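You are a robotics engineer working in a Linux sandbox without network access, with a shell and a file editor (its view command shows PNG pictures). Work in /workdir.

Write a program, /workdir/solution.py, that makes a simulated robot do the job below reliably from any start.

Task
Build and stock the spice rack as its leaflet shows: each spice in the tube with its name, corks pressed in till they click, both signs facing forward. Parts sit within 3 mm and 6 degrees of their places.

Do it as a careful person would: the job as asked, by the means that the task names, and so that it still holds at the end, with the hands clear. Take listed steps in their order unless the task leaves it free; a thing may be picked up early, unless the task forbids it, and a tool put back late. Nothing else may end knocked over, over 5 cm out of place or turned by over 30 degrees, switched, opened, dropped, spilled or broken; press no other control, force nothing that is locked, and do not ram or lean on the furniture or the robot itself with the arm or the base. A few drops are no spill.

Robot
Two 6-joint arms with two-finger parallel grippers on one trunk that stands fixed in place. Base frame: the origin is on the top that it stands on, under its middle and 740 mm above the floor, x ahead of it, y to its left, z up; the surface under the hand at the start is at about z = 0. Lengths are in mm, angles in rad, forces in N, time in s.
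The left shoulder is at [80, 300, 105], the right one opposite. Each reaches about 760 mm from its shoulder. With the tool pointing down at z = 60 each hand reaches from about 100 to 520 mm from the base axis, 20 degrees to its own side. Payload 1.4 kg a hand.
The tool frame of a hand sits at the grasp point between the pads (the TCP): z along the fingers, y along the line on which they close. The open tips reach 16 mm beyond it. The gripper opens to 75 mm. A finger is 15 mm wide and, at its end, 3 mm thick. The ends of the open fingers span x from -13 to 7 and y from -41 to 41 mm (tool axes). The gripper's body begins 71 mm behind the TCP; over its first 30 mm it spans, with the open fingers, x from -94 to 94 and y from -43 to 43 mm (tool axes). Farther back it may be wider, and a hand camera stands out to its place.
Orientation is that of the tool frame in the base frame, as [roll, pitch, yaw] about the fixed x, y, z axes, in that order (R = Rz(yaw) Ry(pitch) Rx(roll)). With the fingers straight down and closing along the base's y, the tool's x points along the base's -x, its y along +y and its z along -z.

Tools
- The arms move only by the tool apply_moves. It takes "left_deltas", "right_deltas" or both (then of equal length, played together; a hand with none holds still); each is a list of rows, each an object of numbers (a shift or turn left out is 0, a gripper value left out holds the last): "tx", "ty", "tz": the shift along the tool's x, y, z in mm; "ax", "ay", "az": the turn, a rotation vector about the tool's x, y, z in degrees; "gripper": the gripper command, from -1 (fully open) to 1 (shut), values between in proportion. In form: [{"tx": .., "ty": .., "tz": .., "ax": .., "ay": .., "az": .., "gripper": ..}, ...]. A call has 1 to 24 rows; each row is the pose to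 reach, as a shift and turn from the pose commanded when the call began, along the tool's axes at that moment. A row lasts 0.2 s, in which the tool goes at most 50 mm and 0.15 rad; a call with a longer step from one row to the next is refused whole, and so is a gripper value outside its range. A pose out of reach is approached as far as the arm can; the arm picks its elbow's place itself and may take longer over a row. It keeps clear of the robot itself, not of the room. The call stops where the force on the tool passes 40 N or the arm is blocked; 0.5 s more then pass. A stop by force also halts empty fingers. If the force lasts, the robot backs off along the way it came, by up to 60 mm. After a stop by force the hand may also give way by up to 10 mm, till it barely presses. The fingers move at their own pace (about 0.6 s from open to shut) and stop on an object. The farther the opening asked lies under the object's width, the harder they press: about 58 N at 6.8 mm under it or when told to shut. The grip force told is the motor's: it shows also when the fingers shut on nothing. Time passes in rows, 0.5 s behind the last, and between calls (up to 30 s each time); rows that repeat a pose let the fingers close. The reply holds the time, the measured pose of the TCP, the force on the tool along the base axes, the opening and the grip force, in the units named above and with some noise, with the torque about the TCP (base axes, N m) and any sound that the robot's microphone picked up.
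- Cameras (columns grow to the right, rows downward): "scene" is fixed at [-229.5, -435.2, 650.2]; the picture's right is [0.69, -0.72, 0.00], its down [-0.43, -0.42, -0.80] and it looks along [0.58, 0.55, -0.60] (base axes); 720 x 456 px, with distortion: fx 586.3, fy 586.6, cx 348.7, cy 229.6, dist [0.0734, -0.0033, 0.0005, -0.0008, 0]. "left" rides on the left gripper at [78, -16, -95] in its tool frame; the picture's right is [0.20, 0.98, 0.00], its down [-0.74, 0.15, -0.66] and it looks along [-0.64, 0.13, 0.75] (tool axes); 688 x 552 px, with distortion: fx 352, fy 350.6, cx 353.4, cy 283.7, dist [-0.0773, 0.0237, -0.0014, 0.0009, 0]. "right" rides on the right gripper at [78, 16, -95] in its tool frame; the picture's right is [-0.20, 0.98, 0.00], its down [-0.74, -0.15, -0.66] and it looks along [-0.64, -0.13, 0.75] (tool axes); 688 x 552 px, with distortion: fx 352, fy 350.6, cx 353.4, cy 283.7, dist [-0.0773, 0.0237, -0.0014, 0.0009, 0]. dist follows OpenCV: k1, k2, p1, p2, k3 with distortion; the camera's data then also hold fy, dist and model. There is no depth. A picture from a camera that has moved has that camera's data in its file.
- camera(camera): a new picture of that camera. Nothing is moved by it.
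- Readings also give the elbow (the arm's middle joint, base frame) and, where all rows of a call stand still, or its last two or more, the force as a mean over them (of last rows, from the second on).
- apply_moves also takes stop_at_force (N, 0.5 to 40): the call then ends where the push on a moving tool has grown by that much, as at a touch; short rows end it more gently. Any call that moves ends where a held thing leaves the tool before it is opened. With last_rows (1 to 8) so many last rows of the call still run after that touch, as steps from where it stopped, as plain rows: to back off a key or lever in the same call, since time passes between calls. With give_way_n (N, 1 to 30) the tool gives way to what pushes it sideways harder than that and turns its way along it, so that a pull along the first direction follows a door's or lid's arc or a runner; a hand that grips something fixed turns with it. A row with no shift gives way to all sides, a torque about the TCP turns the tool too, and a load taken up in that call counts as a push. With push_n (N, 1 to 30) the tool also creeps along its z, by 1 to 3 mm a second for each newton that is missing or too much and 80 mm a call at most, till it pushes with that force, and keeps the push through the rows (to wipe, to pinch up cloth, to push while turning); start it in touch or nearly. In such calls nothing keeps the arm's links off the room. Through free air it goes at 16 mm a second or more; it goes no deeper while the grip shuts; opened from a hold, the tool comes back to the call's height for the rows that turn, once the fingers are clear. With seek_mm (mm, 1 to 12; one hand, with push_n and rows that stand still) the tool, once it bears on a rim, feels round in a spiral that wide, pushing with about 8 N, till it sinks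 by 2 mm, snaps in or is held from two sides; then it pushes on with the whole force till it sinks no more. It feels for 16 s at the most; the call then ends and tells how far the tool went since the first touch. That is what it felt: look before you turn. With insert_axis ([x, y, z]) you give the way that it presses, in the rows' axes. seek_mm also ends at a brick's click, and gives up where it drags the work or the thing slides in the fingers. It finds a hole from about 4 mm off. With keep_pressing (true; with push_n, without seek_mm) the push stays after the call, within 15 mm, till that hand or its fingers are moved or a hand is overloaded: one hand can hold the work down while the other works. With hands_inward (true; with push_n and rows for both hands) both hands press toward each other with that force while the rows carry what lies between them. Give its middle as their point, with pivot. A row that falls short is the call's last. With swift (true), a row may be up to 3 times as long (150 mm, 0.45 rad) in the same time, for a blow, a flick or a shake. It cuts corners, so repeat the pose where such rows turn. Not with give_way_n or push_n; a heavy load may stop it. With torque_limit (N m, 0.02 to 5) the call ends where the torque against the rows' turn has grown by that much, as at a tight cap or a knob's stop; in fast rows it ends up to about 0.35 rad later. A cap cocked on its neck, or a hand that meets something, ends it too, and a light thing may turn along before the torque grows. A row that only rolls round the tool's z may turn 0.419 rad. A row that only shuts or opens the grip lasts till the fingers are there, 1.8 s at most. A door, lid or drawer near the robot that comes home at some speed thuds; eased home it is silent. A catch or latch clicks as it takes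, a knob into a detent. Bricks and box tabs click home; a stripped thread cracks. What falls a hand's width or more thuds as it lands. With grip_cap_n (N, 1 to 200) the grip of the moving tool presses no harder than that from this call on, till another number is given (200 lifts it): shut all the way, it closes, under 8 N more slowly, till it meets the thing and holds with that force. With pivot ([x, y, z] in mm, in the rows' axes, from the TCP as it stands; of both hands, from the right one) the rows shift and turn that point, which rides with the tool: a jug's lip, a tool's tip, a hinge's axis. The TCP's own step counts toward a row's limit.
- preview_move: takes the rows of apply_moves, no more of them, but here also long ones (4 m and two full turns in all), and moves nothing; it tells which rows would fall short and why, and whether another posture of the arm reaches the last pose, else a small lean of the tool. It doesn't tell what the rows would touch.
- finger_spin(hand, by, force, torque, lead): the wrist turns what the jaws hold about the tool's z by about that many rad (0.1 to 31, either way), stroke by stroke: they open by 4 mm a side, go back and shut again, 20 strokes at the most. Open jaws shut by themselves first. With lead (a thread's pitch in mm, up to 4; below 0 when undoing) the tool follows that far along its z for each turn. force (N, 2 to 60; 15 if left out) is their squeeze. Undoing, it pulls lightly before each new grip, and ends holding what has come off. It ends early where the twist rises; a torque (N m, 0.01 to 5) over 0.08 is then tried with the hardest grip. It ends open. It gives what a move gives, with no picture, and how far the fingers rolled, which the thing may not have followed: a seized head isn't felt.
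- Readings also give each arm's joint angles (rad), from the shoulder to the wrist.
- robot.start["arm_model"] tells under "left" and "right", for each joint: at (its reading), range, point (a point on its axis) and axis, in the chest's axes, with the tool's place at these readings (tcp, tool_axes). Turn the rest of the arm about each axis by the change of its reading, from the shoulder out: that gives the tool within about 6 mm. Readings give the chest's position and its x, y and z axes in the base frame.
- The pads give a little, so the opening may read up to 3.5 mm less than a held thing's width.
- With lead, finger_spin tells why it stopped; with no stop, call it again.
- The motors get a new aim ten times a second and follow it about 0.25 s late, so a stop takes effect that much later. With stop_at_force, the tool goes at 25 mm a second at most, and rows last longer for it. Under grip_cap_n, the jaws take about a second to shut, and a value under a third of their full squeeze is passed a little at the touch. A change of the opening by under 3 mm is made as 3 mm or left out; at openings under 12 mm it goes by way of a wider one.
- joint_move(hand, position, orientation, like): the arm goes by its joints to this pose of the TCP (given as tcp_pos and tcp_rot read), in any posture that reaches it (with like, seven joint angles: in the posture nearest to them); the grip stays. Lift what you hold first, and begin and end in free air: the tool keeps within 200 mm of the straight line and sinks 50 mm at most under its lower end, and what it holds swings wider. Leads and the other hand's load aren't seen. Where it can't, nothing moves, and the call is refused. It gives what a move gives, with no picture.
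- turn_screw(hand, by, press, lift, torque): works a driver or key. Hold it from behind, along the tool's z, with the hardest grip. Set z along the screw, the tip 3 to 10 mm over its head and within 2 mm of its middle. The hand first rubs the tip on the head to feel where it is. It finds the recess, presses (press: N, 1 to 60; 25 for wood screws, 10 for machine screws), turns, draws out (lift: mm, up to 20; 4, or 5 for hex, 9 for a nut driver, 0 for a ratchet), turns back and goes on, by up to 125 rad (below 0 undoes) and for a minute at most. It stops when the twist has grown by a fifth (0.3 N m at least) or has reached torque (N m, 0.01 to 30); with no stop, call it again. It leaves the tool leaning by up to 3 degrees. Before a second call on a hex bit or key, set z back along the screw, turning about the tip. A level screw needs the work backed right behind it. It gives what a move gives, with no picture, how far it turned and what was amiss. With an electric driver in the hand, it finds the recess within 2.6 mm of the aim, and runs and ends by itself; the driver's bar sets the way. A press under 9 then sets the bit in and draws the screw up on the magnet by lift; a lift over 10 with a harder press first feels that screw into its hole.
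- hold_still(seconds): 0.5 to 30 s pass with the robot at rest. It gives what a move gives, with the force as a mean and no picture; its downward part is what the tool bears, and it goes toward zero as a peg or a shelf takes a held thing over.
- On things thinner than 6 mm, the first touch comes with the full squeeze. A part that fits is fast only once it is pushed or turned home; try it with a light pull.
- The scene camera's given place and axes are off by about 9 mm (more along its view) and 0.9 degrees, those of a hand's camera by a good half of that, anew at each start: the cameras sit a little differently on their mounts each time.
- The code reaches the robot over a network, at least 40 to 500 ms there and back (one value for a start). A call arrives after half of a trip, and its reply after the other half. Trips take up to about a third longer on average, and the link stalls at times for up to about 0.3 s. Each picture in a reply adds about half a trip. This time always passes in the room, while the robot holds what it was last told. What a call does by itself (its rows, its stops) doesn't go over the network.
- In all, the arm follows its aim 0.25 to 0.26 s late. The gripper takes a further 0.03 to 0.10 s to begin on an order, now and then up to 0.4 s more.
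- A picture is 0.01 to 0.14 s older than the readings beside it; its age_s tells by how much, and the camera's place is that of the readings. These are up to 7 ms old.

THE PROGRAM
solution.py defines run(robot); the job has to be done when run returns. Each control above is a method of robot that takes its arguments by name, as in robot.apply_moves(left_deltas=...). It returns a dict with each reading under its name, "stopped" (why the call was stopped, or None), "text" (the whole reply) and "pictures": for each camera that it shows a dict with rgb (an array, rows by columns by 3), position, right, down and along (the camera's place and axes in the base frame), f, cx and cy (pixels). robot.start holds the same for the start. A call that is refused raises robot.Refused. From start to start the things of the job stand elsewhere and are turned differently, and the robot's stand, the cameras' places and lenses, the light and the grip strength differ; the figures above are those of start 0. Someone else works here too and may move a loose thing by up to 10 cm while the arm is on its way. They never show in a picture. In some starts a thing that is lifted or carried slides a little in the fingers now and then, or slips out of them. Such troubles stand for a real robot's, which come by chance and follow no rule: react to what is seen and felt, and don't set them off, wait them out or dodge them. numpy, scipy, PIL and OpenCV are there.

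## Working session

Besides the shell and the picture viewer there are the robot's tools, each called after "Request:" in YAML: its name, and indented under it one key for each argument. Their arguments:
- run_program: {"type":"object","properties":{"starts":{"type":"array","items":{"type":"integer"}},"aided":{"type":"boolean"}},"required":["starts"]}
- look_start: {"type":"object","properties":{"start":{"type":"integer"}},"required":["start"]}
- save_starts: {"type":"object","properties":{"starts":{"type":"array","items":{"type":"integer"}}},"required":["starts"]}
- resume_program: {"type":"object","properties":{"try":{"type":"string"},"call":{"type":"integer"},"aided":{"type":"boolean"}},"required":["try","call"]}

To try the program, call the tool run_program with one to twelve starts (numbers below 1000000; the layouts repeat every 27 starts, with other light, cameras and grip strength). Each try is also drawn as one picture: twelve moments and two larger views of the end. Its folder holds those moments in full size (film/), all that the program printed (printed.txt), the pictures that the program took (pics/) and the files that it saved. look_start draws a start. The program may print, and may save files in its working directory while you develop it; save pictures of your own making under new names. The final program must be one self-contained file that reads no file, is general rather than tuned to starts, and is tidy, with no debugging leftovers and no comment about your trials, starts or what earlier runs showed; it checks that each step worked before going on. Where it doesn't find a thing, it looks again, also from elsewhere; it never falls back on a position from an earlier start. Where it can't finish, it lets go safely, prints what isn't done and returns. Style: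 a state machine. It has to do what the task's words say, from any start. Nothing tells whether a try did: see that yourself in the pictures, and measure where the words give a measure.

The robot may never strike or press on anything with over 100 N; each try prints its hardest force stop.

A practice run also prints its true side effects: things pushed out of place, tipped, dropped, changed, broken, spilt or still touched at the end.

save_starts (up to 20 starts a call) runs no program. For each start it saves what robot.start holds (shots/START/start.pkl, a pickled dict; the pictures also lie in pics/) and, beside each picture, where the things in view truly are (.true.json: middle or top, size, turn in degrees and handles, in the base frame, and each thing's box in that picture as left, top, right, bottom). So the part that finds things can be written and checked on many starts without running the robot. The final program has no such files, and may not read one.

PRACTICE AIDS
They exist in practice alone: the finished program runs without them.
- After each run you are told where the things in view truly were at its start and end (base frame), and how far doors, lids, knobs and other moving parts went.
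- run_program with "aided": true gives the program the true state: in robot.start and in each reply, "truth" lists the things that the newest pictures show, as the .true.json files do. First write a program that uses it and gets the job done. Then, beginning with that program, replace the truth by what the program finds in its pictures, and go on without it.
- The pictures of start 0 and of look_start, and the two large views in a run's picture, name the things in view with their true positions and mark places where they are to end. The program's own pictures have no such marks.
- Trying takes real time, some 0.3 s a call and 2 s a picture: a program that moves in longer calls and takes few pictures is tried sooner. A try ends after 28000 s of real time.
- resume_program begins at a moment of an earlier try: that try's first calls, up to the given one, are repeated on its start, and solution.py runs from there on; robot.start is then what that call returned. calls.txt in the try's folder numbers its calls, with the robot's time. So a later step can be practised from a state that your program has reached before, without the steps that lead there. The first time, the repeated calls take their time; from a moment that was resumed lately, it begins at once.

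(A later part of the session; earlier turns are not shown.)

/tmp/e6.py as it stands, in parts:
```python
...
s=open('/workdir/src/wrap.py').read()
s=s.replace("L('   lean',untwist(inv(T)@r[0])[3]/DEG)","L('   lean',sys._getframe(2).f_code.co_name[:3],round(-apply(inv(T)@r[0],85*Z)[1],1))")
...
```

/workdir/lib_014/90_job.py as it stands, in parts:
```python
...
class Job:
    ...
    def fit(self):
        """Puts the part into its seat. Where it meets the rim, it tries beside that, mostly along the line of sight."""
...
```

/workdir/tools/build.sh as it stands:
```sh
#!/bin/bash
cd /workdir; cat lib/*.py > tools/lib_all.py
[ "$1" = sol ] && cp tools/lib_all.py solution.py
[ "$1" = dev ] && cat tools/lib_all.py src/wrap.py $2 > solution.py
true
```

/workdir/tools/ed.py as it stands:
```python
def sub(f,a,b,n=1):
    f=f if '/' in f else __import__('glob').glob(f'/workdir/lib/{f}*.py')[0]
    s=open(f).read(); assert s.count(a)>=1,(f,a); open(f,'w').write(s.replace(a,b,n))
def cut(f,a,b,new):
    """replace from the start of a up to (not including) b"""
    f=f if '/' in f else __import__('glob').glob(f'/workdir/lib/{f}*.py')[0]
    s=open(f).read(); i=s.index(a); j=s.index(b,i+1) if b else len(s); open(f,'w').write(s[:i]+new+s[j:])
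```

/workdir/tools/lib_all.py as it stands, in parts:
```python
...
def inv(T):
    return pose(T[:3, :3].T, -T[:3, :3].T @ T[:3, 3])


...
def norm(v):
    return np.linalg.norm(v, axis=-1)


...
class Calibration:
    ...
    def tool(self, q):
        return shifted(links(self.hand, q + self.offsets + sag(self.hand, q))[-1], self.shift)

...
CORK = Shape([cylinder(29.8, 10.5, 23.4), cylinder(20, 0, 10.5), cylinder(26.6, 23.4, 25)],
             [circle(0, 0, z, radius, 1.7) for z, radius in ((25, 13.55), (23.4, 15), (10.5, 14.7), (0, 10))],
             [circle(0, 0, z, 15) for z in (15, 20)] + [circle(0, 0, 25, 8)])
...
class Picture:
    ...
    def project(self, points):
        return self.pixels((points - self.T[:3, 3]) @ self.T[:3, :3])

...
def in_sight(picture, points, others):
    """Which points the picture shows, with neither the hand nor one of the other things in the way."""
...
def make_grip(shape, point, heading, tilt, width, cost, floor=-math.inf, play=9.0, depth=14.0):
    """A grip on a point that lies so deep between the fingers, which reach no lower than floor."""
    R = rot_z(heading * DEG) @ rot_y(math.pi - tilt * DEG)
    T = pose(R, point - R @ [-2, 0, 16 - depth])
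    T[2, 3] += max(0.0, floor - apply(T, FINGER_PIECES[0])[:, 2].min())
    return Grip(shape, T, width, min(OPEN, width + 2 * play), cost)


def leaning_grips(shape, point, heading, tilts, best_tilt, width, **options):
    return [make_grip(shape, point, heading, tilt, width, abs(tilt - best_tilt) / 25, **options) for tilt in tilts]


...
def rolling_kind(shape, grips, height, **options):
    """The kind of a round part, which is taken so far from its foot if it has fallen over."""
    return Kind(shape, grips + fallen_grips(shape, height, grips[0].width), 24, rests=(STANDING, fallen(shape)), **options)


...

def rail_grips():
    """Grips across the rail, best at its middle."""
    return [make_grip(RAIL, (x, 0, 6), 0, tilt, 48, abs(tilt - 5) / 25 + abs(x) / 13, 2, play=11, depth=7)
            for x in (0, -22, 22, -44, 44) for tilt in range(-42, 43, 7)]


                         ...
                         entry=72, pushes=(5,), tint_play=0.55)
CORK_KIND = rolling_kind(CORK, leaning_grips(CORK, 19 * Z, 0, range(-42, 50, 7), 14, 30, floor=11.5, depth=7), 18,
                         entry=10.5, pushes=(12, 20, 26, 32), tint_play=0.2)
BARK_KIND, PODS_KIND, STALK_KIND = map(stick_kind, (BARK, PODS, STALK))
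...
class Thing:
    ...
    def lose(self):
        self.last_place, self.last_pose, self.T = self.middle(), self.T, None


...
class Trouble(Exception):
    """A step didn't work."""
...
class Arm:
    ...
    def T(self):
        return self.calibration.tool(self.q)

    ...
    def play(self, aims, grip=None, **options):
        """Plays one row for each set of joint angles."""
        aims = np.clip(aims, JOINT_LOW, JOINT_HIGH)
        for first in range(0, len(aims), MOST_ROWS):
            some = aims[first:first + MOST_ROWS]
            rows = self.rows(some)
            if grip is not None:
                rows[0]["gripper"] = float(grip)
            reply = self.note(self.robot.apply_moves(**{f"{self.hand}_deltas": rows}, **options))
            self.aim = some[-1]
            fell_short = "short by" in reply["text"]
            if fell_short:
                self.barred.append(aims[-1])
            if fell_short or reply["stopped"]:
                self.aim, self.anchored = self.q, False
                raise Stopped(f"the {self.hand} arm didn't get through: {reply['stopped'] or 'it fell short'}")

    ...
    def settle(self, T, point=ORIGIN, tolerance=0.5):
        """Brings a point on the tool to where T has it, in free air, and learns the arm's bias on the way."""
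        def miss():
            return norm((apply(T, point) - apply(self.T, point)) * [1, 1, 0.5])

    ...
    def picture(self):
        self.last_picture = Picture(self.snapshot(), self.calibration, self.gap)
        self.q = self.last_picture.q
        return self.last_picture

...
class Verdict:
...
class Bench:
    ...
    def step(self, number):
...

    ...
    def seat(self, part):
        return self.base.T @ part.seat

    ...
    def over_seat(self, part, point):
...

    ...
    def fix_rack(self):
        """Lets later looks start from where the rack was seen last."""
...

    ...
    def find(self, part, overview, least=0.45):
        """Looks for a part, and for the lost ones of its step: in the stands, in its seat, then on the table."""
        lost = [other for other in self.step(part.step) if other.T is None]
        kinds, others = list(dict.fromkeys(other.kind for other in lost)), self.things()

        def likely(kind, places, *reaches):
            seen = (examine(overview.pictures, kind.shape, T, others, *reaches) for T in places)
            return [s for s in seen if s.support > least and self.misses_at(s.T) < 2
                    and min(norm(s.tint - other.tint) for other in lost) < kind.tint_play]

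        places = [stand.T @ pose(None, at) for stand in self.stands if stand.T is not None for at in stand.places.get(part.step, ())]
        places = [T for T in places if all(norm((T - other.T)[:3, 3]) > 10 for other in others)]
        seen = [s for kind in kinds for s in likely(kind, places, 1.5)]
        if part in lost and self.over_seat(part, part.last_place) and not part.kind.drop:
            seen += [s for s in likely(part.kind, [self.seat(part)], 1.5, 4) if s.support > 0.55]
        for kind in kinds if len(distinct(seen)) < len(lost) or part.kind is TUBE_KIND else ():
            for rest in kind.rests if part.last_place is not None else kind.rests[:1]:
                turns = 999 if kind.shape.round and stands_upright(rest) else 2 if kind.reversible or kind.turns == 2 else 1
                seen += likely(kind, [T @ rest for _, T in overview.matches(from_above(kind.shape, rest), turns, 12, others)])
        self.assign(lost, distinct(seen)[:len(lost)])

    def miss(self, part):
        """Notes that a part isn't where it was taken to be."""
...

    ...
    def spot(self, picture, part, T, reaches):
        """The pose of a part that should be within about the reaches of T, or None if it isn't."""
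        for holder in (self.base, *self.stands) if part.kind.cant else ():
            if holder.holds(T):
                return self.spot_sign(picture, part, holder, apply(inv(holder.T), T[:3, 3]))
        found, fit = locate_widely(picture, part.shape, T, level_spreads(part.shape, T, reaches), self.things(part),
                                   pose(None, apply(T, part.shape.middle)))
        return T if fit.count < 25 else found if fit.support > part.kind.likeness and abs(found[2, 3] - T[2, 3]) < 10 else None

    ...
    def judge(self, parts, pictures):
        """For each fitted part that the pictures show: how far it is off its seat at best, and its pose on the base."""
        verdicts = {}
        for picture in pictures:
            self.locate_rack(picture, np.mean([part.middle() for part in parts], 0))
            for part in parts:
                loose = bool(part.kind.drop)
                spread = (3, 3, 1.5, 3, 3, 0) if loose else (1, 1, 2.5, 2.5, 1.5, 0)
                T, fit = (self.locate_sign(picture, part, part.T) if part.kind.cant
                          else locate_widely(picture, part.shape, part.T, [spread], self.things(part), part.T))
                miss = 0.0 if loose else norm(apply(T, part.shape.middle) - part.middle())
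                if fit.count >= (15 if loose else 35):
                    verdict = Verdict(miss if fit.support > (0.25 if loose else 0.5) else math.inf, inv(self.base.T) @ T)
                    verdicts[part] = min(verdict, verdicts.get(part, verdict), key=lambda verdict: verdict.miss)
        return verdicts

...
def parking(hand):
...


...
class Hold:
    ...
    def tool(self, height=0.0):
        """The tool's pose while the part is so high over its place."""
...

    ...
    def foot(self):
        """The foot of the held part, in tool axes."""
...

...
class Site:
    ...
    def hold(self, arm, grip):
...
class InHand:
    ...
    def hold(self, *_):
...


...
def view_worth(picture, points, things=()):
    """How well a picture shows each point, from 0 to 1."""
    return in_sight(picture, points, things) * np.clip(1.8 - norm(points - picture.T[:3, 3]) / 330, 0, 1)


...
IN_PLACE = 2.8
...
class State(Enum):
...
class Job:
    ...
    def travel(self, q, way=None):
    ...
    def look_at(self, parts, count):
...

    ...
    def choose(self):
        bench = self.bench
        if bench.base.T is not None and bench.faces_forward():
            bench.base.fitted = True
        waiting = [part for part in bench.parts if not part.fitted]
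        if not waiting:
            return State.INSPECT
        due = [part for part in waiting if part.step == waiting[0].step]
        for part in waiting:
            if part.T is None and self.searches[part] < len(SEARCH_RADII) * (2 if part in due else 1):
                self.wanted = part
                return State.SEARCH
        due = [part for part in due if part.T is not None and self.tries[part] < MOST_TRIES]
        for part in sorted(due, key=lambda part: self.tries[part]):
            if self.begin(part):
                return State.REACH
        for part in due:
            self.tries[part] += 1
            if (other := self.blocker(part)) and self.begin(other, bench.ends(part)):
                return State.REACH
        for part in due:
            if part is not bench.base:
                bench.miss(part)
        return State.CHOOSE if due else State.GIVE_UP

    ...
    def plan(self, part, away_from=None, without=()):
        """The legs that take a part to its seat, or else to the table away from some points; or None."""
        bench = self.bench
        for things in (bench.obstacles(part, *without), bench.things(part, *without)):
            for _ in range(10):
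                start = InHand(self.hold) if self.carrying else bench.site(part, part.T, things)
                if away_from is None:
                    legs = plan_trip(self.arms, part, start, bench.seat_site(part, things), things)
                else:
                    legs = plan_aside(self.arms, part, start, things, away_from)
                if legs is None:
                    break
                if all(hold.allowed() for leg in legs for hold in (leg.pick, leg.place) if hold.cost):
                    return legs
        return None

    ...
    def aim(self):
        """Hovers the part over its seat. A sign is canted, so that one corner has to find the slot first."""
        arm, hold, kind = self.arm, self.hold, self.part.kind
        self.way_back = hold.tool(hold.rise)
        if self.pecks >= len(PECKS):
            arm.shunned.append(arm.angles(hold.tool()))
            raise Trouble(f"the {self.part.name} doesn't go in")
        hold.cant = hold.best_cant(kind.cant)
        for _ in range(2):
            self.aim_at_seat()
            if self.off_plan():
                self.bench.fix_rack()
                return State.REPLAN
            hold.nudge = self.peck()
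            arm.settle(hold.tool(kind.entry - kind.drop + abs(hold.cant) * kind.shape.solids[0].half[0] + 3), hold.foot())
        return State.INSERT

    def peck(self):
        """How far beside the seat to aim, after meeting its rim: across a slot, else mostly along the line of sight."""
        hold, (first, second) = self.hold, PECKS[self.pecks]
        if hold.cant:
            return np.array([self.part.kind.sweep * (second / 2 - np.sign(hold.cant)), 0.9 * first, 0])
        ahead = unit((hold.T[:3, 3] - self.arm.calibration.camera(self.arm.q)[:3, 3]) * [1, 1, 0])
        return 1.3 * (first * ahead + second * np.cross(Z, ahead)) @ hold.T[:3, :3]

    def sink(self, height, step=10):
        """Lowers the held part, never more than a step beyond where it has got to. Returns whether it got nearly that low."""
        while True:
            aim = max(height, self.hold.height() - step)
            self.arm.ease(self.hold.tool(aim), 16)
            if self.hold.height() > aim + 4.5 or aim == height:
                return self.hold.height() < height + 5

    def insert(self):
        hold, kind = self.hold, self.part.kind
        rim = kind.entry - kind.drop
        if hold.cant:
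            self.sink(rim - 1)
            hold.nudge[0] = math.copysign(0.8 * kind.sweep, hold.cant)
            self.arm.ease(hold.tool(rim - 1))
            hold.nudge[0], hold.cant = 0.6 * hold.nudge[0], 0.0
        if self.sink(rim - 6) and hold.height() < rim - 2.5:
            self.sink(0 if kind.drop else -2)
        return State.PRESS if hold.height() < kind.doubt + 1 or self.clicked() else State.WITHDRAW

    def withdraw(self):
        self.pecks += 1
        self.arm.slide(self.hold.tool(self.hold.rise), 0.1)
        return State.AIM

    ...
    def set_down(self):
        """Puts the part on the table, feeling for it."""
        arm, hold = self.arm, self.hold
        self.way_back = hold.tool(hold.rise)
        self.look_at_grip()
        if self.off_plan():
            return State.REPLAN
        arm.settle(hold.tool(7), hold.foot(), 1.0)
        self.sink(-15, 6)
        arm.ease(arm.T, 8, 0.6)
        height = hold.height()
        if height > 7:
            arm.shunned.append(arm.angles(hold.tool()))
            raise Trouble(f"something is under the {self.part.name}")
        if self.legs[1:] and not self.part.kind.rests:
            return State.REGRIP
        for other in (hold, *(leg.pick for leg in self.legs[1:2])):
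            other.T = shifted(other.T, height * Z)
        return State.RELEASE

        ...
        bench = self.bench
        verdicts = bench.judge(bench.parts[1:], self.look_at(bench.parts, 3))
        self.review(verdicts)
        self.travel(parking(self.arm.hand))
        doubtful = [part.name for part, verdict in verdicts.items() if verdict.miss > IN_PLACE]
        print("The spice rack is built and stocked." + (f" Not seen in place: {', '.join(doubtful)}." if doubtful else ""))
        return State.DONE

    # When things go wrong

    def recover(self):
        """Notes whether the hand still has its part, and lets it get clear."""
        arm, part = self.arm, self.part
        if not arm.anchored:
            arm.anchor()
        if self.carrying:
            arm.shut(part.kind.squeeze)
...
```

```bash
cd /workdir && cat lib/65_find.py lib/40_vision.py; cat src/wrap.py; cat tools/ed.py
```

```text
# ---------------------------------------------------------------------------------------------
# Finding things
# ---------------------------------------------------------------------------------------------

CELL = 2.5


class Overview:
    """What a set of pictures shows of a patch of the table, in level layers."""

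    def __init__(self, pictures, low, high):
        self.pictures = pictures
        self.low = np.array(low, float)
        self.xy = np.stack(np.meshgrid(*(np.arange(a, b, CELL) for a, b in zip(low, high))), -1).astype(np.float32)
        self.layers = {}

    def views(self, z):
        """Each picture laid on the level at that height, with a weight for each cell."""
        points = self.points(z)
        for picture in self.pictures:
            uv = picture.project(points).astype(np.float32)
            weight = picture.shows(uv) * np.clip(2.5 - norm(points - picture.T[:3, 3]) / 300, 0, 1)
            if weight.any():
                soft = cv2.GaussianBlur(picture.rgb, (0, 0), 1.1).astype(np.float32)
                yield cv2.remap(soft, uv, None, cv2.INTER_LINEAR), cv2.erode(weight.astype(np.float32), None)

    def edges(self, z):
        """For each orientation, how well the pictures agree on an edge at that height, in hundredths."""
        if z not in self.layers:
            total, count = np.zeros((ORIENTATIONS, *self.xy.shape[:2]), np.float32), 0.5
            for image, weight in self.views(z):
                total += edge_maps(image, 0.05) * weight
                count = count + weight
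            self.layers[z] = np.rint([e - cv2.GaussianBlur(e, (0, 0), 3) for e in 100 * total / count]).astype(np.int8)
        return self.layers[z]

    def points(self, z):
        return np.dstack([self.xy, np.full(self.xy.shape[:2], z, np.float32)])

    def likeness(self, z):
        """How alike the pictures' patterns are at that height."""
        total = squares = weights = pairs = 0
        for image, weight in self.views(z):
            pattern = cv2.log(image + 20)
            pattern -= cv2.GaussianBlur(pattern, (0, 0), 2)
            power = cv2.transform(pattern * pattern, np.ones((1, 3)))
            gain = weight / np.sqrt(cv2.GaussianBlur(power, (0, 0), 2) + 0.04 ** 2)
            total, squares = total + pattern * gain[..., None], squares + power * gain ** 2
            weights, pairs = weights + weight, pairs + 2 * weights * weight
        return cv2.GaussianBlur(((total ** 2).sum(2) - squares) / (pairs + 6), (0, 0), 1.5)

    def heights(self):
        """The height of whatever stands on the table, where it is clear; elsewhere zero."""
        levels = np.arange(0, 151, 6, dtype=np.uint8)
        likeness = np.array([self.likeness(z) for z in levels])
        height = levels[likeness.argmax(0)]
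        even = cv2.absdiff(height, cv2.medianBlur(height, 5)) <= 6
        patches, _ = ndimage.label(even & (height > 6) & (likeness.max(0) > np.maximum(0.27, likeness[0] + 0.1)))
        return height * ((patches > 0) & (np.bincount(patches.ravel())[patches] >= 30))

    def coloured(self):
        """Where most pictures show something that is more strongly coloured than the table."""
        views = [(np.ptp(np.log(image + 20), axis=2), weight > 0) for image, weight in self.views(0)]
        usual = np.median(np.concatenate([depth[seen] for depth, seen in views]))
        return sum(((depth > usual + 0.25) - 0.6) * seen for depth, seen in views) > 0

    def matches(self, edges, turns, count, known):
        """The best places for level edge samples that known things leave free, as scores and poses on the table."""
        edges = edges[np.abs(edges[:, 5]) < 0.4]
        edges = edges[::len(edges) // 150 + 1]
        reach = norm(edges[:, :2]).max()
        pad = int(reach / CELL) + 2
        heights = 3 * np.rint(edges[:, 2] / 3)
        layers = {z: np.pad(self.edges(z), ((0, 0), (pad, pad), (pad, pad))) for z in set(heights)}
        h, w = self.xy.shape[:2]
        best, best_angle = np.zeros((h, w), np.int16), np.zeros((h, w))
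        for angle in np.arange(0, 2 * math.pi / turns, 1.4 * CELL / reach):
            cells = np.rint(edges[:, :3] @ rot_z(angle).T / CELL).astype(int) + pad
            ks = np.rint((np.arctan2(edges[:, 4], edges[:, 3]) + angle) * ORIENTATIONS / math.pi).astype(int) % ORIENTATIONS
            score = np.zeros_like(best)
            for (i, j, _), k, z in zip(cells, ks, heights):
                score += layers[z][k, j:j + h, i:i + w]
            best_angle[score > best] = angle
            best = np.maximum(best, score)
        peaks = np.argwhere((best == ndimage.maximum_filter(best, 9)) & (best > 0))
        for thing in known:
            peaks = peaks[thing.shape.distance(apply(inv(thing.T), self.points(5)[tuple(peaks.T)])) > 7]
        peaks = peaks[np.argsort(-best[tuple(peaks.T)])[:count]]
        return [(int(best[j, i]), pose(rot_z(best_angle[j, i]), (*self.xy[j, i], 0))) for j, i in peaks]


def best_views(pictures, shape, T, others, count=6):
    """The pictures of one hand that show most of a thing, and from nearest."""
    points = apply(T, shape.cloud[::len(shape.cloud) // 30 + 1])
    near = [p for p in pictures if p.shows(p.project(points)).any()]
    worth = {p: in_sight(p, points, others).mean() ** 2 / norm(p.T[:3, 3] - points.mean(0)) for p in near}
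    good = sorted((p for p in near if worth[p] > 0.2 * max(worth.values())), key=worth.get, reverse=True)
    return max(([p for p in good if p.hand == hand][:count] for hand in SIDE), key=lambda ps: sum(map(worth.get, ps[:3])))


def tint_at(pictures, shape, T, others, points=None):
    """The median colour of a thing's skin, as the logarithms of green and of blue over red."""
    points = shape.skin if points is None else points
    colours = [np.ones((1, 3))]
    for p in pictures:
        near_side = apply(T, points[~shape.blocks(apply(inv(T), p.T[:3, 3]), points, -0.05)])
        colours.append(sample(p.smooth(), p.project(near_side[in_sight(p, near_side, others)])))
    colour = np.log(np.vstack(colours) + 8)
    return np.median(colour[:, 1:] - colour[:, :1], 0)


@dataclass
class Sighting:
    T: np.ndarray
    middle: np.ndarray
    support: float
    in_view: bool
    tint: np.ndarray


def distinct(sightings):
    """The best sighting of each thing, the clearest first."""
    best = sorted(sightings, key=lambda seen: -seen.support)
    return [seen for n, seen in enumerate(best) if all(norm(seen.middle - other.middle) > 25 for other in best[:n])]


def stands_upright(T):
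    return abs(T[2, 2]) > 0.99


def examine(pictures, shape, T, others, reach=3.0, rise=0.7):
    """Fits a thing that rests within about reach of a pose, and about rise of its height."""
    views = best_views(pictures, shape, T, others)
    level = pose(None, apply(T, shape.middle))
    turning = 0 if shape.round and stands_upright(T) else reach / shape.radius
    T, fit = locate(views, shape, T, np.array([reach, reach, rise, 0, 0, turning]), others, (6, 3), level)
    support = fit.support * min(1.0, fit.count / 60)
    return Sighting(T, apply(T, shape.middle), support, fit.count >= 60, tint_at(views, shape, T, others))


def from_above(shape, rest):
    """The edge samples of a thing at rest, as seen from high over it."""
    edges = shape.outline(apply(inv(rest), 1e4 * Z + X))
    return np.c_[apply(rest, edges[:, :3]), edges[:, 3:] @ rest[:3, :3].T]


def find_leaflets(points, known):
    """The leaflets that lean back behind the work, as slabs through the features of their print."""
    points = points[(points[:, 2] > 25) & (norm(points[:, :2]) < 1100)]
    for thing in known:
        points = points[thing.shape.distance(apply(inv(thing.T), points)) > 15]
    slabs = []
    while (plane := best_plane(points, unit([-1, 0, 0.6]), 17 * DEG, 1.5)) is not None:
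        off = np.abs(points @ plane[:3] - plane[3])
        on, points = points[off < 2.5], points[off > 4]
        side = unit(np.cross(Z, plane[:3]))
        frame = pose(np.c_[side, -plane[:3], np.cross(plane[:3], side)], X * plane[3] / plane[0])
        on = apply(inv(frame), on)
        on = on[np.argsort(on[:, 0])]
        for run in np.split(on, np.flatnonzero(np.diff(on[:, 0]) > 90) + 1):
            if len(run) >= 15 and np.ptp(run[:, 2]) > 60:
                slab = box(np.ptp(run[:, 0]) + 90, 12, 0, max(run[:, 2].max() + 50, 330), run[[0, -1], 0].mean(), 5)
                slabs.append(Thing("leaflet", Shape([slab]), frame))
    return slabs


class Clutter:
    """Whatever else stands on the table, as a field of distances. It serves in place of a shape.

    Thin tops don't show in the heights, so the room over anything counts as tight.
    """
    STEP = 2 * CELL

    def __init__(self, low, heights):
        heights = ndimage.maximum_filter(heights, 3)[::2, ::2].T
        self.low = np.r_[low, 0]
        levels = np.arange(0, 221, self.STEP)
        free = (heights[:, :, None] == 0) | (heights[:, :, None] + 3 < levels)
        free[0, 0, 0] = False
        beside = ndimage.distance_transform_edt(free[:, :, 0])[:, :, None] * self.STEP
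        over = np.hypot(np.maximum(beside - 15, 0), np.maximum(levels - 140, 0))
        self.field = np.minimum(ndimage.distance_transform_edt(free) * self.STEP, 10 + over).astype(np.float32)
        self.middle = self.low + self.STEP * np.array(free.shape) / 2
        self.radius = norm(self.middle - self.low)

    def distance(self, points):
        cells = np.clip((points - self.low) / self.STEP + 0.5, 0, np.array(self.field.shape) - 1).astype(int)
        return self.field[tuple(np.moveaxis(cells, -1, 0))]

    def hides(self, eye, points):
        return np.any([self.distance(points + share * (eye - points)) == 0 for share in np.linspace(0.08, 0.7, 12)], 0)


# ---------------------------------------------------------------------------------------------
# Pictures and edge fitting
# ---------------------------------------------------------------------------------------------

ORIENTATIONS = 8


def told_pose(data):
    u, _, v = np.linalg.svd(np.c_[data["right"], data["down"], data["along"]])
    return pose(u @ v, data["position"])


def sample(image, uv):
    uv = np.asarray(uv, np.float32)
    flat = uv.reshape(-1, 2)
    padded = np.resize(np.r_[flat, np.zeros((1, 2), np.float32)], (len(flat) // 512 + 1, 512, 2))
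    out = cv2.remap(image, padded, None, cv2.INTER_LINEAR, borderMode=cv2.BORDER_REPLICATE)
    return out.reshape((-1,) + image.shape[2:])[:len(flat)].reshape(uv.shape[:-1] + image.shape[2:])


def edge_maps(image, contrast):
    """For each orientation, how clear an edge runs through each pixel, from 0 to 1."""
    gx, gy = (cv2.Sobel(image, -1, *d, scale=1 / 8) for d in ((1, 0), (0, 1)))
    xx, xy, yy = (cv2.transform(a * b, np.ones((1, 3))) for a, b in ((gx, gx), (gx, gy), (gy, gy)))
    level = contrast * (cv2.transform(image, np.full((1, 3), 1 / 3)) + 30)
    angles = np.arange(ORIENTATIONS) * math.pi / ORIENTATIONS
    across = [np.sqrt(np.abs(float(s * s) * xx - float(2 * s * c) * xy + float(c * c) * yy))
              for s, c in zip(np.sin(angles), np.cos(angles))]
    e = np.stack([np.maximum(across[k] - 1.5 * across[k - ORIENTATIONS // 2], 0) / level for k in range(ORIENTATIONS)]) ** 2
    return e / (1 + e)


class Picture:
    """A picture from a hand camera, with the joint angles and the opening that it was taken at."""

    def __init__(self, data, calibration, gap):
        self.rgb = np.ascontiguousarray(data["rgb"], np.uint8)
        self.focal = np.array([data["f"], data.get("fy", data["f"])], float)
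        self.centre = np.array([data["cx"], data["cy"]], float)
        self.dist = np.array(data.get("dist", np.zeros(5)), float)
        self.calibration = calibration
        self.hand = calibration.hand
        self.gap = gap
        self.q = inverse(self.hand, told_pose(data) @ inv(calibration.told_mount))
        self.T = calibration.camera(self.q)
        self.clear = None

    @functools.lru_cache(7)
    def smooth(self):
        return cv2.GaussianBlur(self.rgb.astype(np.float32), (0, 0), 0.8)

    def pixels(self, c):
        """The pixels of points given in the camera's frame."""
        n = np.clip(c[..., :2] / np.maximum(c[..., 2:], 1.0), -3, 3)
        x, y = n[..., 0], n[..., 1]
        k1, k2, p1, p2, k3 = self.dist
        r2 = x * x + y * y
        gain = 1 + r2 * (k1 + r2 * (k2 + r2 * k3))
        bent = np.stack([x * gain + 2 * p1 * x * y + p2 * (r2 + 2 * x * x),
                         y * gain + 2 * p2 * x * y + p1 * (r2 + 2 * y * y)], -1)
        return np.where(c[..., 2:] > 1.0, bent * self.focal + self.centre, -1e3)

    def project(self, points):
        return self.pixels((points - self.T[:3, 3]) @ self.T[:3, :3])

    def rays(self, uv):
        K = np.array([[self.focal[0], 0, self.centre[0]], [0, self.focal[1], self.centre[1]], [0, 0, 1]])
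        return cv2.undistortPoints(np.asarray(uv, float)[:, None], K, self.dist)[:, 0]

    def index(self, uv):
        h, w = self.rgb.shape[:2]
        return np.clip(uv[..., 1] + 0.5, 0, h - 1).astype(int), np.clip(uv[..., 0] + 0.5, 0, w - 1).astype(int)

    def clear_mask(self):
        """Where the picture isn't covered by the hand that took it."""
        if self.clear is None:
            covered = np.zeros(self.rgb.shape[:2], np.uint8)
            for piece in fingers(self.gap) + list(PALM_PIECES):
                uv = self.pixels(apply(inv(self.calibration.mount), piece))
                cv2.fillConvexPoly(covered, cv2.convexHull(np.rint(uv[uv[:, 0] != -1e3]).astype(np.int32)), 1)
            covered[[0, -1]] = covered[:, [0, -1]] = 1
            self.clear = cv2.dilate(covered, np.ones((9, 9), np.uint8)) == 0
        return self.clear

    def shows(self, uv):
        return self.clear_mask()[self.index(uv)]

    @functools.lru_cache(14)
    def edge_strength(self, slack):
        """For each orientation, how clear an edge runs within so many pixels, from 0 to 255."""
        disc = cv2.getStructuringElement(cv2.MORPH_ELLIPSE, (2 * slack + 1, 2 * slack + 1))
        return np.stack([cv2.GaussianBlur(cv2.dilate((255 * e).astype(np.uint8), disc), (0, 0), 0.3 + slack / 2)
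                         for e in edge_maps(self.smooth(), 0.03)])

    def edge_score(self, c, along, slack):
        """How clear the edges are at samples that are given in the camera's frame."""
        uv = self.pixels(c)
        d = along[..., :2] * c[..., 2:] - c[..., :2] * along[..., 2:]
        k = np.rint(np.arctan2(d[..., 1], d[..., 0]) * ORIENTATIONS / math.pi).astype(int) % ORIENTATIONS
        return self.edge_strength(slack)[(k, *self.index(uv))] / 255.0, uv

    def nearest_edges(self, uv, normal, reach):
        """For each pixel: the offset along its normal of the best edge near it, and that edge's weight."""
        d = np.arange(-reach - 1.5, reach + 1.6, 0.5)
        sideways = np.array([-1.5, 0, 1.5])[:, None, None, None] * (normal[:, ::-1] * [1, -1])[:, None]
        profile = sample(self.smooth(), uv[:, None] + d[:, None] * normal[:, None] + sideways).mean(0)
        slope = norm(profile[:, 4:] - profile[:, :-4]) / (0.04 * (profile[:, 2:-2].mean(2) + 30))
        left, mid, right = slope[:, :-2], slope[:, 1:-1], slope[:, 2:]
        d = d[3:-3]
        merit = np.where((mid >= left) & (mid > right), mid / (mid + 4), 0) * np.exp(-(d / reach) ** 2)
        best = np.arange(len(uv)), merit.argmax(1)
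        bend = np.minimum(left[best] - 2 * mid[best] + right[best], -1e-6)
        offset = d[best[1]] + np.clip(0.25 * (left[best] - right[best]) / bend, -0.25, 0.25)
        return offset, np.where(merit[best] > 0, mid[best] ** 2 / (mid[best] ** 2 + 1), 0)


@dataclass
class Fit:
    x: np.ndarray
    support: float
    count: int
    information: np.ndarray


def edge_terms(picture, edges, to_camera, x, reach):
    """The misses of edge samples in pixels, their weights and their slopes with respect to x."""
    T = to_camera(x)
    uv = picture.pixels(apply(T, edges[:, :3]))
    tangent = unit(picture.pixels(apply(T, edges[:, :3] + 0.1 * edges[:, 3:6])) - uv)
    normal = tangent[:, ::-1] * [1, -1]
    slopes = [((picture.pixels(apply(to_camera(x + 1e-4 * e), edges[:, :3])) - uv) * normal).sum(1) / 1e-4
              for e in np.eye(len(x))]
    return *picture.nearest_edges(uv, normal, reach), np.array(slopes).T


def fit_edges(views, x, reaches=(4, 3, 2, 2), mean=0.0):
    """Fits x, in units of its prior's spread, to views given as (picture, edges, x -> pose in the camera)."""
    views = [view for view in views if len(view[1])]
    if not views:
        return Fit(x, 0.0, 0, np.eye(len(x)))
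    for reach in reaches:
        miss, weight, J = map(np.concatenate, zip(*(edge_terms(*view, x, reach) for view in views)))
        step = np.zeros(len(x))
        for _ in range(6):
            w = 0.5 * weight / (1 + ((miss - J @ step) / (0.35 * reach)) ** 2) ** 2
            H = (J.T * w) @ J + np.eye(len(x))
            step = np.linalg.solve(H, J.T @ (w * miss) - (x - mean))
        x = x + step
    return Fit(x, float(np.mean(weight * np.exp(-((miss - J @ step) / 1.2) ** 2))), len(miss), H)


def search_edges(views, size, slacks, tries=600):
    """A random search for the x of fit_edges, which narrows round by round."""
    rng = np.random.default_rng(size)
    views = [view for view in views if len(view[1])]
    mean, cov, best = np.zeros(size), 1.5 * np.eye(size), np.zeros(size)
    for slack in slacks:
        xs = np.vstack([best, rng.multivariate_normal(mean, cov, tries)])
        score = -0.3 * (xs ** 2).sum(1)
        for picture, edges, to_camera in views:
            few = edges[::len(edges) // 120 + 1]
            Ts = np.array([to_camera(x) for x in xs])
            R = Ts[:, :3, :3].transpose(0, 2, 1)
            score += picture.edge_score(few[:, :3] @ R + Ts[:, None, :3, 3], few[:, 3:6] @ R, slack)[0].sum(1)
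        elite = xs[np.argsort(-score)[:tries // 25]]
        best, mean, cov = elite[0], elite.mean(0), 1.5 * np.cov(elite.T) + 0.03 * cov
    return best


def in_sight(picture, points, others):
    """Which points the picture shows, with neither the hand nor one of the other things in the way."""
    eye = picture.T[:3, 3]
    seen = picture.shows(picture.project(points))
    for other in others:
        if seen.any():
            into = inv(other.T)
            seen &= ~other.shape.hides(apply(into, eye), apply(into, points))
    return seen


def visible_edges(picture, shape, T, others):
    edges = shape.outline(apply(inv(T), picture.T[:3, 3]))
    return edges[in_sight(picture, apply(T, edges[:, :3]), others)]


def locate(pictures, shape, T, spread, others, slacks=(), frame=None):
    """Refines a pose, whose six spreads apply in its own frame or in the given one. Returns it with its fit."""
    frame = T if frame is None else frame
    rest = inv(frame) @ T

    def at(x):
        return frame @ twist(x * spread) @ rest

    def views(x):
        return [(p, visible_edges(p, shape, at(x), others), lambda x, into=inv(p.T): into @ at(x)) for p in pictures]

    x = search_edges(views(np.zeros(6)), 6, slacks, 300) if slacks else np.zeros(6)
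    fit = fit_edges(views(fit_edges(views(x), x, (5, 3)).x), x, (4, 3, 2, 2))
    return at(fit.x), fit


def locate_widely(picture, shape, T, spreads, others, frame, slacks=(6, 3)):
    """Like locate, with ever wider spreads (in mm and degrees). A wider one has to fit clearly better to win."""
    best = None
    for spread in spreads:
        found = locate([picture], shape, T, np.multiply(spread, [1, 1, 1, DEG, DEG, DEG]), others, slacks, frame)
        if best is None or found[1].support * min(found[1].count / (best[1].count + 1), 1) > best[1].support + 0.1:
            best = found
        if best[1].support > 0.75:
            break
        slacks = (slacks[0] + 4, *slacks)
    return best



# ======================= dev wrapper =======================
import re, pickle, time, os, traceback, sys, resource
np.set_printoptions(precision=1,suppress=True,linewidth=200)
LOGF=open('trace.txt','w');TRUTH={};NC=[0];ST={'t':0,'n':0};t00=time.time()
def L(*a): print(*[np.round(x,2) if isinstance(x,(float,np.floating)) else x for x in a],file=LOGF,flush=True)
def err(T,G): return np.r_[T[:3,3]-G[:3,3],np.degrees(turn_vector(T[:3,:3]@G[:3,:3].T))]
class Rec:
    def __init__(s,r): s.r=r; s.start=r.start; s.Refused=r.Refused
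    def __getattr__(s,n):
        def f(**k):
            NC[0]+=1
            try: o=getattr(s.r,n)(**k)
            except s.Refused as e: L('   REFUSED',n,e);raise
            if 't' in o: ST['t']=o['t']
            if o.get('stopped'): L('   STOPPED',NC[0],o['stopped'])
            if o.get('heard'): L('   heard',NC[0],o['heard'],sys._getframe(3).f_locals.get('force',''))
            if 'short by' in o.get('text','') and (n!='preview_move' or 'no clear' in o['text']): L('   short',n,NC[0],re.search('.{0,60}short by.{0,60}',o['text'])[0])
            if n=='camera':
                ST['n']+=1;ST['truth']=o.get('truth')
                pickle.dump({k:v for k,v in o['pictures'][k['camera']].items() if k!='rgb'}|{'truth':o.get('truth')},open('pd/%03d.pkl'%NC[0],'wb'))
            return o
        return f
_locate=locate;_widely=locate_widely;QUIET=[False];SHOT=[0]
def locate(pictures,shape,T,spread,others,slacks=(),frame=None):
    R,f=_locate(pictures,shape,T,spread,others,slacks,frame);f.spread=spread
    if sys._getframe(1).f_code.co_name not in('locate_widely','<genexpr>'): mark(pictures,shape,R,f,others,sys._getframe(1))
    return R,f
def locate_widely(picture,shape,T,spreads,others,frame,slacks=(6,3)):
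    R,f=_widely(picture,shape,T,spreads,others,frame,slacks);mark([picture],shape,R,f,others,sys._getframe(1));return R,f
def mark(pictures,shape,R,f,others,fr):
    if QUIET[0]: return
    who=fr.f_code.co_name
    L('    %-12s sup %.2f n %3d'%(who+(':'+fr.f_locals['part'].name if who=='judge' else ''),f.support,f.count),f.x*f.spread*[1,1,1,57.3,57.3,57.3],'w%g'%f.spread[0])
    for p in pictures[-1:]:
        if not hasattr(p,'marks'): p.marks=[]
        p.marks.append(p.project(apply(R,visible_edges(p,shape,R,others)[:,:3])))
_picture=Arm.picture
def flush_marks(arm):
    p=arm.last_picture
    if p is not None and hasattr(p,'marks'):
        im=p.rgb[...,::-1].copy()
        for uv,c in zip(p.marks,itertools.cycle([(0,255,0),(255,0,255),(0,255,255),(255,255,0)])):
            for u,v in uv: cv2.circle(im,(int(u*16),int(v*16)),10,c,-1,cv2.LINE_AA,4)
        cv2.imwrite('mk/%03d.jpg'%p.call,im[::-1,::-1]);del p.marks
def picture(arm):
    flush_marks(arm);p=_picture(arm);p.call=NC[0]
    pickle.dump((arm.hand,arm.gap),open('pd/%03d.gap'%NC[0],'wb'))
    if not QUIET[0]: L('   pic',NC[0])
    return p
Arm.picture=picture
class Abort(BaseException): pass
LIMIT=[10,1100]
def wrap_state(name):
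    f=getattr(Job,name)
    def g(self):
        if ST.get('tr',0)>LIMIT[0] or NC[0]>LIMIT[1] or os.path.exists('/workdir/STOP'): raise Abort('dev limit')
        QUIET[0]=name in('survey','search','wake')
        if name not in('choose','insert','withdraw','press'): L(name.upper(),'#%d t%d r%d'%(NC[0],ST['t'],time.time()-t00),getattr(self.wanted if name=='search' else self.part,'name',''),
           *([self.part.T[:3,3]] if name=='reach' else [self.pecks] if name=='aim' else []))
        if name=='choose':
            pickle.dump(([(a.calibration.__dict__,a.q,a.aim,a.bias) for a in self.arms],[(t.T,getattr(t,'fitted',0),t.last_place) for t in self.bench.parts+self.bench.stands],[(t.shape.solids[0].centre,t.shape.solids[0].half,t.T) for t in self.bench.scenery[3:]]),open('pd/%03d.state'%NC[0],'wb'))
        try: return f(self)
        except (Trouble,self.arm.robot.Refused) as e: L('  TROUBLE',e);ST['tr']=ST.get('tr',0)+1;raise
        except Exception as e: L('  TROUBLE BUG',traceback.format_exc());raise Abort(traceback.format_exc()[-400:])
    setattr(Job,name,g)
for s in State:
    if s is not State.DONE: wrap_state(s.name.lower())
def after(cls,name,say):
    f=getattr(cls,name)
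    def g(self,*a,**k):
        r=f(self,*a,**k);say(self,r,*a,**k);return r
    setattr(cls,name,g)
def rel(j): return err(j.hold.part_pose(),j.hold.T)
after(Job,'sink',lambda j,r,h,*a:L('   sink',h,r,rel(j),np.array(j.hold.nudge)[:2]))
after(Bench,'tube_sway',lambda b,r,*a:L('   sway',r))
after(Bench,'locate_sign',lambda b,r,p,s,T:(L('   lean',sys._getframe(2).f_code.co_name[:3],round(-apply(inv(T)@r[0],85*Z)[1],1)),mark([p],s.shape,*r,b.things(s),sys._getframe(2))))
after(Job,'press',lambda j,r:L('   pressed',rel(j)))
after(Arm,'open_to',lambda a,r,g:sys._getframe(2).f_code.co_name=='balance' and L('   balanced',rel(sys._getframe(2).f_locals['self'])))
after(Arm,'shut',lambda a,r,s:L('   gap',a.gap))
after(Bench,'assign',lambda b,r,ps,ss:ps and L('   sightings',ps[0].name,' '.join('%d@%d,%d,%d(%d,%d)'%(100*s.support,*s.T[:3,3],*(100*s.tint)) for s in ss)))
after(Job,'plan',lambda j,r,p,*a,**k:L('   plan',p.name,'NONE' if not r else '|'.join('%s%d(%.1f,%.1f)'%(l.pick.arm.hand[0],math.degrees(math.acos(-l.place.tool()[2,2])),l.pick.cost,l.place.cost) for l in r),'cpu%d'%time.process_time()))
_follow=Arm.follow
def follow(arm,way,pace=.8):
    _follow(arm,way,pace)
    e=np.degrees(arm.q-arm.aim)
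    if np.abs(e).max()>1.5: L('   follow lag',e)
Arm.follow=follow
NAMES={'rack base':'rack base','rack upright':'upright','top rail':'rail','red-labelled tube':'red tube','blue-labelled tube':'blue tube','green-labelled tube':'green tube','long cinnamon bark':'cinnamon','vanilla pod bundle':'vanilla','lemongrass stalk':'lemongrass','cork stopper':'cork','header sign':'header sign','price sign':'price sign'}
def run(robot):
    for d in('pd','mk'): os.makedirs(d,exist_ok=True)
    robot=Rec(robot);job=Job(robot)
    if "HOOK" in globals():
        try: HOOK(job)
        except SystemExit: return
    try: job.run()
    except Abort as e: print('ABORT',e)
    for a in job.arms: flush_marks(a)
    L('END t%d r%d cpu%d mem%d calls%d'%(ST['t'],time.time()-t00,time.process_time(),resource.getrusage(0).ru_maxrss/1024,NC[0]))
def sub(f,a,b,n=1):
    f=f if '/' in f else __import__('glob').glob(f'/workdir/lib/{f}*.py')[0]
    s=open(f).read(); assert s.count(a)>=1,(f,a); open(f,'w').write(s.replace(a,b,n))
def cut(f,a,b,new):
    """replace from the start of a up to (not including) b"""
    f=f if '/' in f else __import__('glob').glob(f'/workdir/lib/{f}*.py')[0]
    s=open(f).read(); i=s.index(a); j=s.index(b,i+1) if b else len(s); open(f,'w').write(s[:i]+new+s[j:])
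```

```bash
cd /workdir && cp -r lib lib_025 && cat > /tmp/e1.py <<'EOF'
from ed import *
sub('60','''CORK_KIND = rolling_kind(CORK, leaning_grips(CORK, 19 * Z, 0, range(-42, 50, 7), 14, 30, floor=11.5, depth=7), 18,
                         entry=10.5, pushes=(12, 20, 26, 32), tint_play=0.2)''',
'''CORK_KIND = rolling_kind(CORK, cork_grips(), 18, entry=10.5, pushes=(12, 20, 26, 32), tint_play=0.2)''')
sub('60','''def rail_grips():''','''def cork_grips():
    """Grips on the cap. Those that lean towards the arm take it farther out, which leaves the arm more room."""
    return [make_grip(CORK, (4.5 * (tilt < -10), 0, 19), 0, tilt, 30, abs(tilt - 14) / 25, 11.5, depth=7)
            for tilt in range(-42, 50, 7)]


def rail_grips():''')
sub('90','for _ in range(10):\n                start','for _ in range(25):\n                start')
sub('90','''            if part is not bench.base:
                bench.miss(part)
        return State.CHOOSE if due''','''            if part is not bench.base and self.tries[part] > 2:
                bench.miss(part)
            elif part is not bench.base:
                part.lose()
        return State.CHOOSE if due''')
sub('70','''                self.barred.append(aims[-1])
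''','''                self.barred.append(self.q)
                self.shunned.append(aims[-1])
''')
cut('90','''        bench.fix_rack()
        pictures = [self.arm.picture()]''','''    # When things go wrong''','''        bench.fix_rack()
        doubtful = self.verify([part], [self.arm.picture()])
        print(f"{part.name}: {'not seen in place' if doubtful else 'in place'}")
        return State.CHOOSE

    def verify(self, parts, pictures):
        """Takes back a part that a closer look doesn't show in its place either. Returns those that stay in doubt.

        What is under the corks has been checked before, and stays where it is.
        """
        bench, doubtful = self.bench, []
        verdicts = bench.judge(parts, pictures)
        corked = any(cork.fitted for cork in bench.step(6))
        for part in parts:
            buried = corked and part.step < 6
            if part in verdicts and verdicts[part].miss <= IN_PLACE or buried and part not in verdicts:
                continue
            verdict = bench.judge([part], pictures + self.look_at([part], 2)).get(part)
            if verdict is None or verdict.miss <= IN_PLACE:
                continue
            if not buried and self.tries[part] < 4:
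                self.tries[part] += 1
                part.fitted, part.T = False, bench.base.T @ verdict.on_base
                if verdict.miss == math.inf:
                    part.lose()
                raise Trouble(f"the {part.name} isn't in its place")
            doubtful.append(part.name)
        return doubtful

    def inspect(self):
        """Looks the finished rack over, and takes the hand away."""
        parts = self.bench.parts
        doubtful = self.verify(parts[1:], self.look_at(parts, 3))
        self.travel(parking(self.arm.hand))
        print("The spice rack is built and stocked." + (f" Not seen in place: {', '.join(doubtful)}." if doubtful else ""))
        return State.DONE

''')
sub('80','''    return in_sight(picture, points, things) * np.clip(1.8 - norm(points - picture.T[:3, 3]) / 330, 0, 1)''',
'''    near = np.clip(1.8 - norm(points - picture.T[:3, 3]) / 330, 0, 1)
    central = np.clip(3 - 2.7 * np.abs(picture.project(points) / picture.centre - 1).max(-1), 0.3, 1)
    return in_sight(picture, points, things) * near * central''')
sub('75','''                if fit.count >= (15 if loose else 35):
                    verdict = Verdict(miss if fit.support > (0.25 if loose else 0.5) else math.inf, inv(self.base.T) @ T)''',
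'''                there = fit.support > (0.25 if loose else 0.38 if part.kind.cant else 0.47)
                if fit.count >= (15 if loose else 35):
                    verdict = Verdict(miss if there else math.inf, inv(self.base.T) @ T)''')
sub('75','''        if part in lost and self.over_seat(part, part.last_place) and not part.kind.drop:
            seen += [s for s in likely(part.kind, [self.seat(part)], 1.5, 4) if s.support > 0.55]''',
'''        if part in lost and (part.put_in or self.over_seat(part, part.last_place)) and not part.kind.drop:
            seen += [s for s in likely(part.kind, [self.seat(part)], 1.5, 4) if s.support > (0.47 if part.put_in else 0.55)]''')
sub('75','''        return T if fit.count < 25 else found if fit.support > part.kind.likeness and abs(found[2, 3] - T[2, 3]) < 10 else None''',
'''        if fit.count < 25:
            return T
        return found if fit.support > part.kind.likeness and abs(found[2, 3] - T[2, 3]) < 10 else None''')
sub('90','''        arm.settle(hold.tool(7), hold.foot(), 1.0)''','''        arm.settle(hold.tool(12), hold.foot(), 1.0)''')
EOF
tools/py /tmp/e1.py && tools/build.sh dev && cat tools/plans.py | head -40 && time tools/py tools/plans.py 16 9 5 2>&1 | tail -60
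```

```text
from dev import *
def tl(h): return '%s%d'%(h.arm.hand[0],round(math.degrees(math.acos(-h.tool()[2,2]))))
for s in map(int,sys.argv[1:]):
    arms,P,B,tr=layout2(s);o='';t0=time.time();base=B.base
    if base.T[1,0]>0: base.T=base.T@pose(rot_z(math.pi))
    for p in B.parts[1:]:
        goal=shifted(base.T@p.seat,p.kind.drop*Z)
        if p.T is None: p.T=base.T@p.seat;continue
        for oth in (B.obstacles(p),B.things(p)):
            t1=time.time()
            a=Site(p,p.T,oth);b=Site(p,goal,[t for t in oth if t is not p.host or t.kind is not TUBE_KIND],p.kind.entry-p.kind.drop+HOVER)
            legs=plan_trip(arms,p,a,b,oth)
            if not legs: o+=' %s:NONE(%d,%d;%d,%d)'%(p.name[:5],*p.T[:2,3],*(sum(h.cost<1e9 for h in x.holds.values()) for x in (a,b)));continue
            elif len(legs)>1 or legs[0].cost>(8 if p.step==7 else 6): o+=' %s:'%p.name[:5]+'+'.join('%s(%.1f,%.1f)'%(tl(l.pick),l.pick.cost,l.place.cost) for l in legs)+'[%.0fs]'%(time.time()-t1)
            break
        p.T=base.T@p.seat
    print(s,'%.0fs'%(time.time()-t0),o,flush=True)
16 43s  cork :l35(8.4,1.0)[26s] price:l50(5.1,3.4)[0s] heade:l0(3.0,3.5)[2s]
9 27s  top r:l14(5.3,0.8)[5s]
5 17s  heade:l10(2.7,3.9)[1s]
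real	1m27.871s
user	1m25.050s
sys	0m0.290s
```

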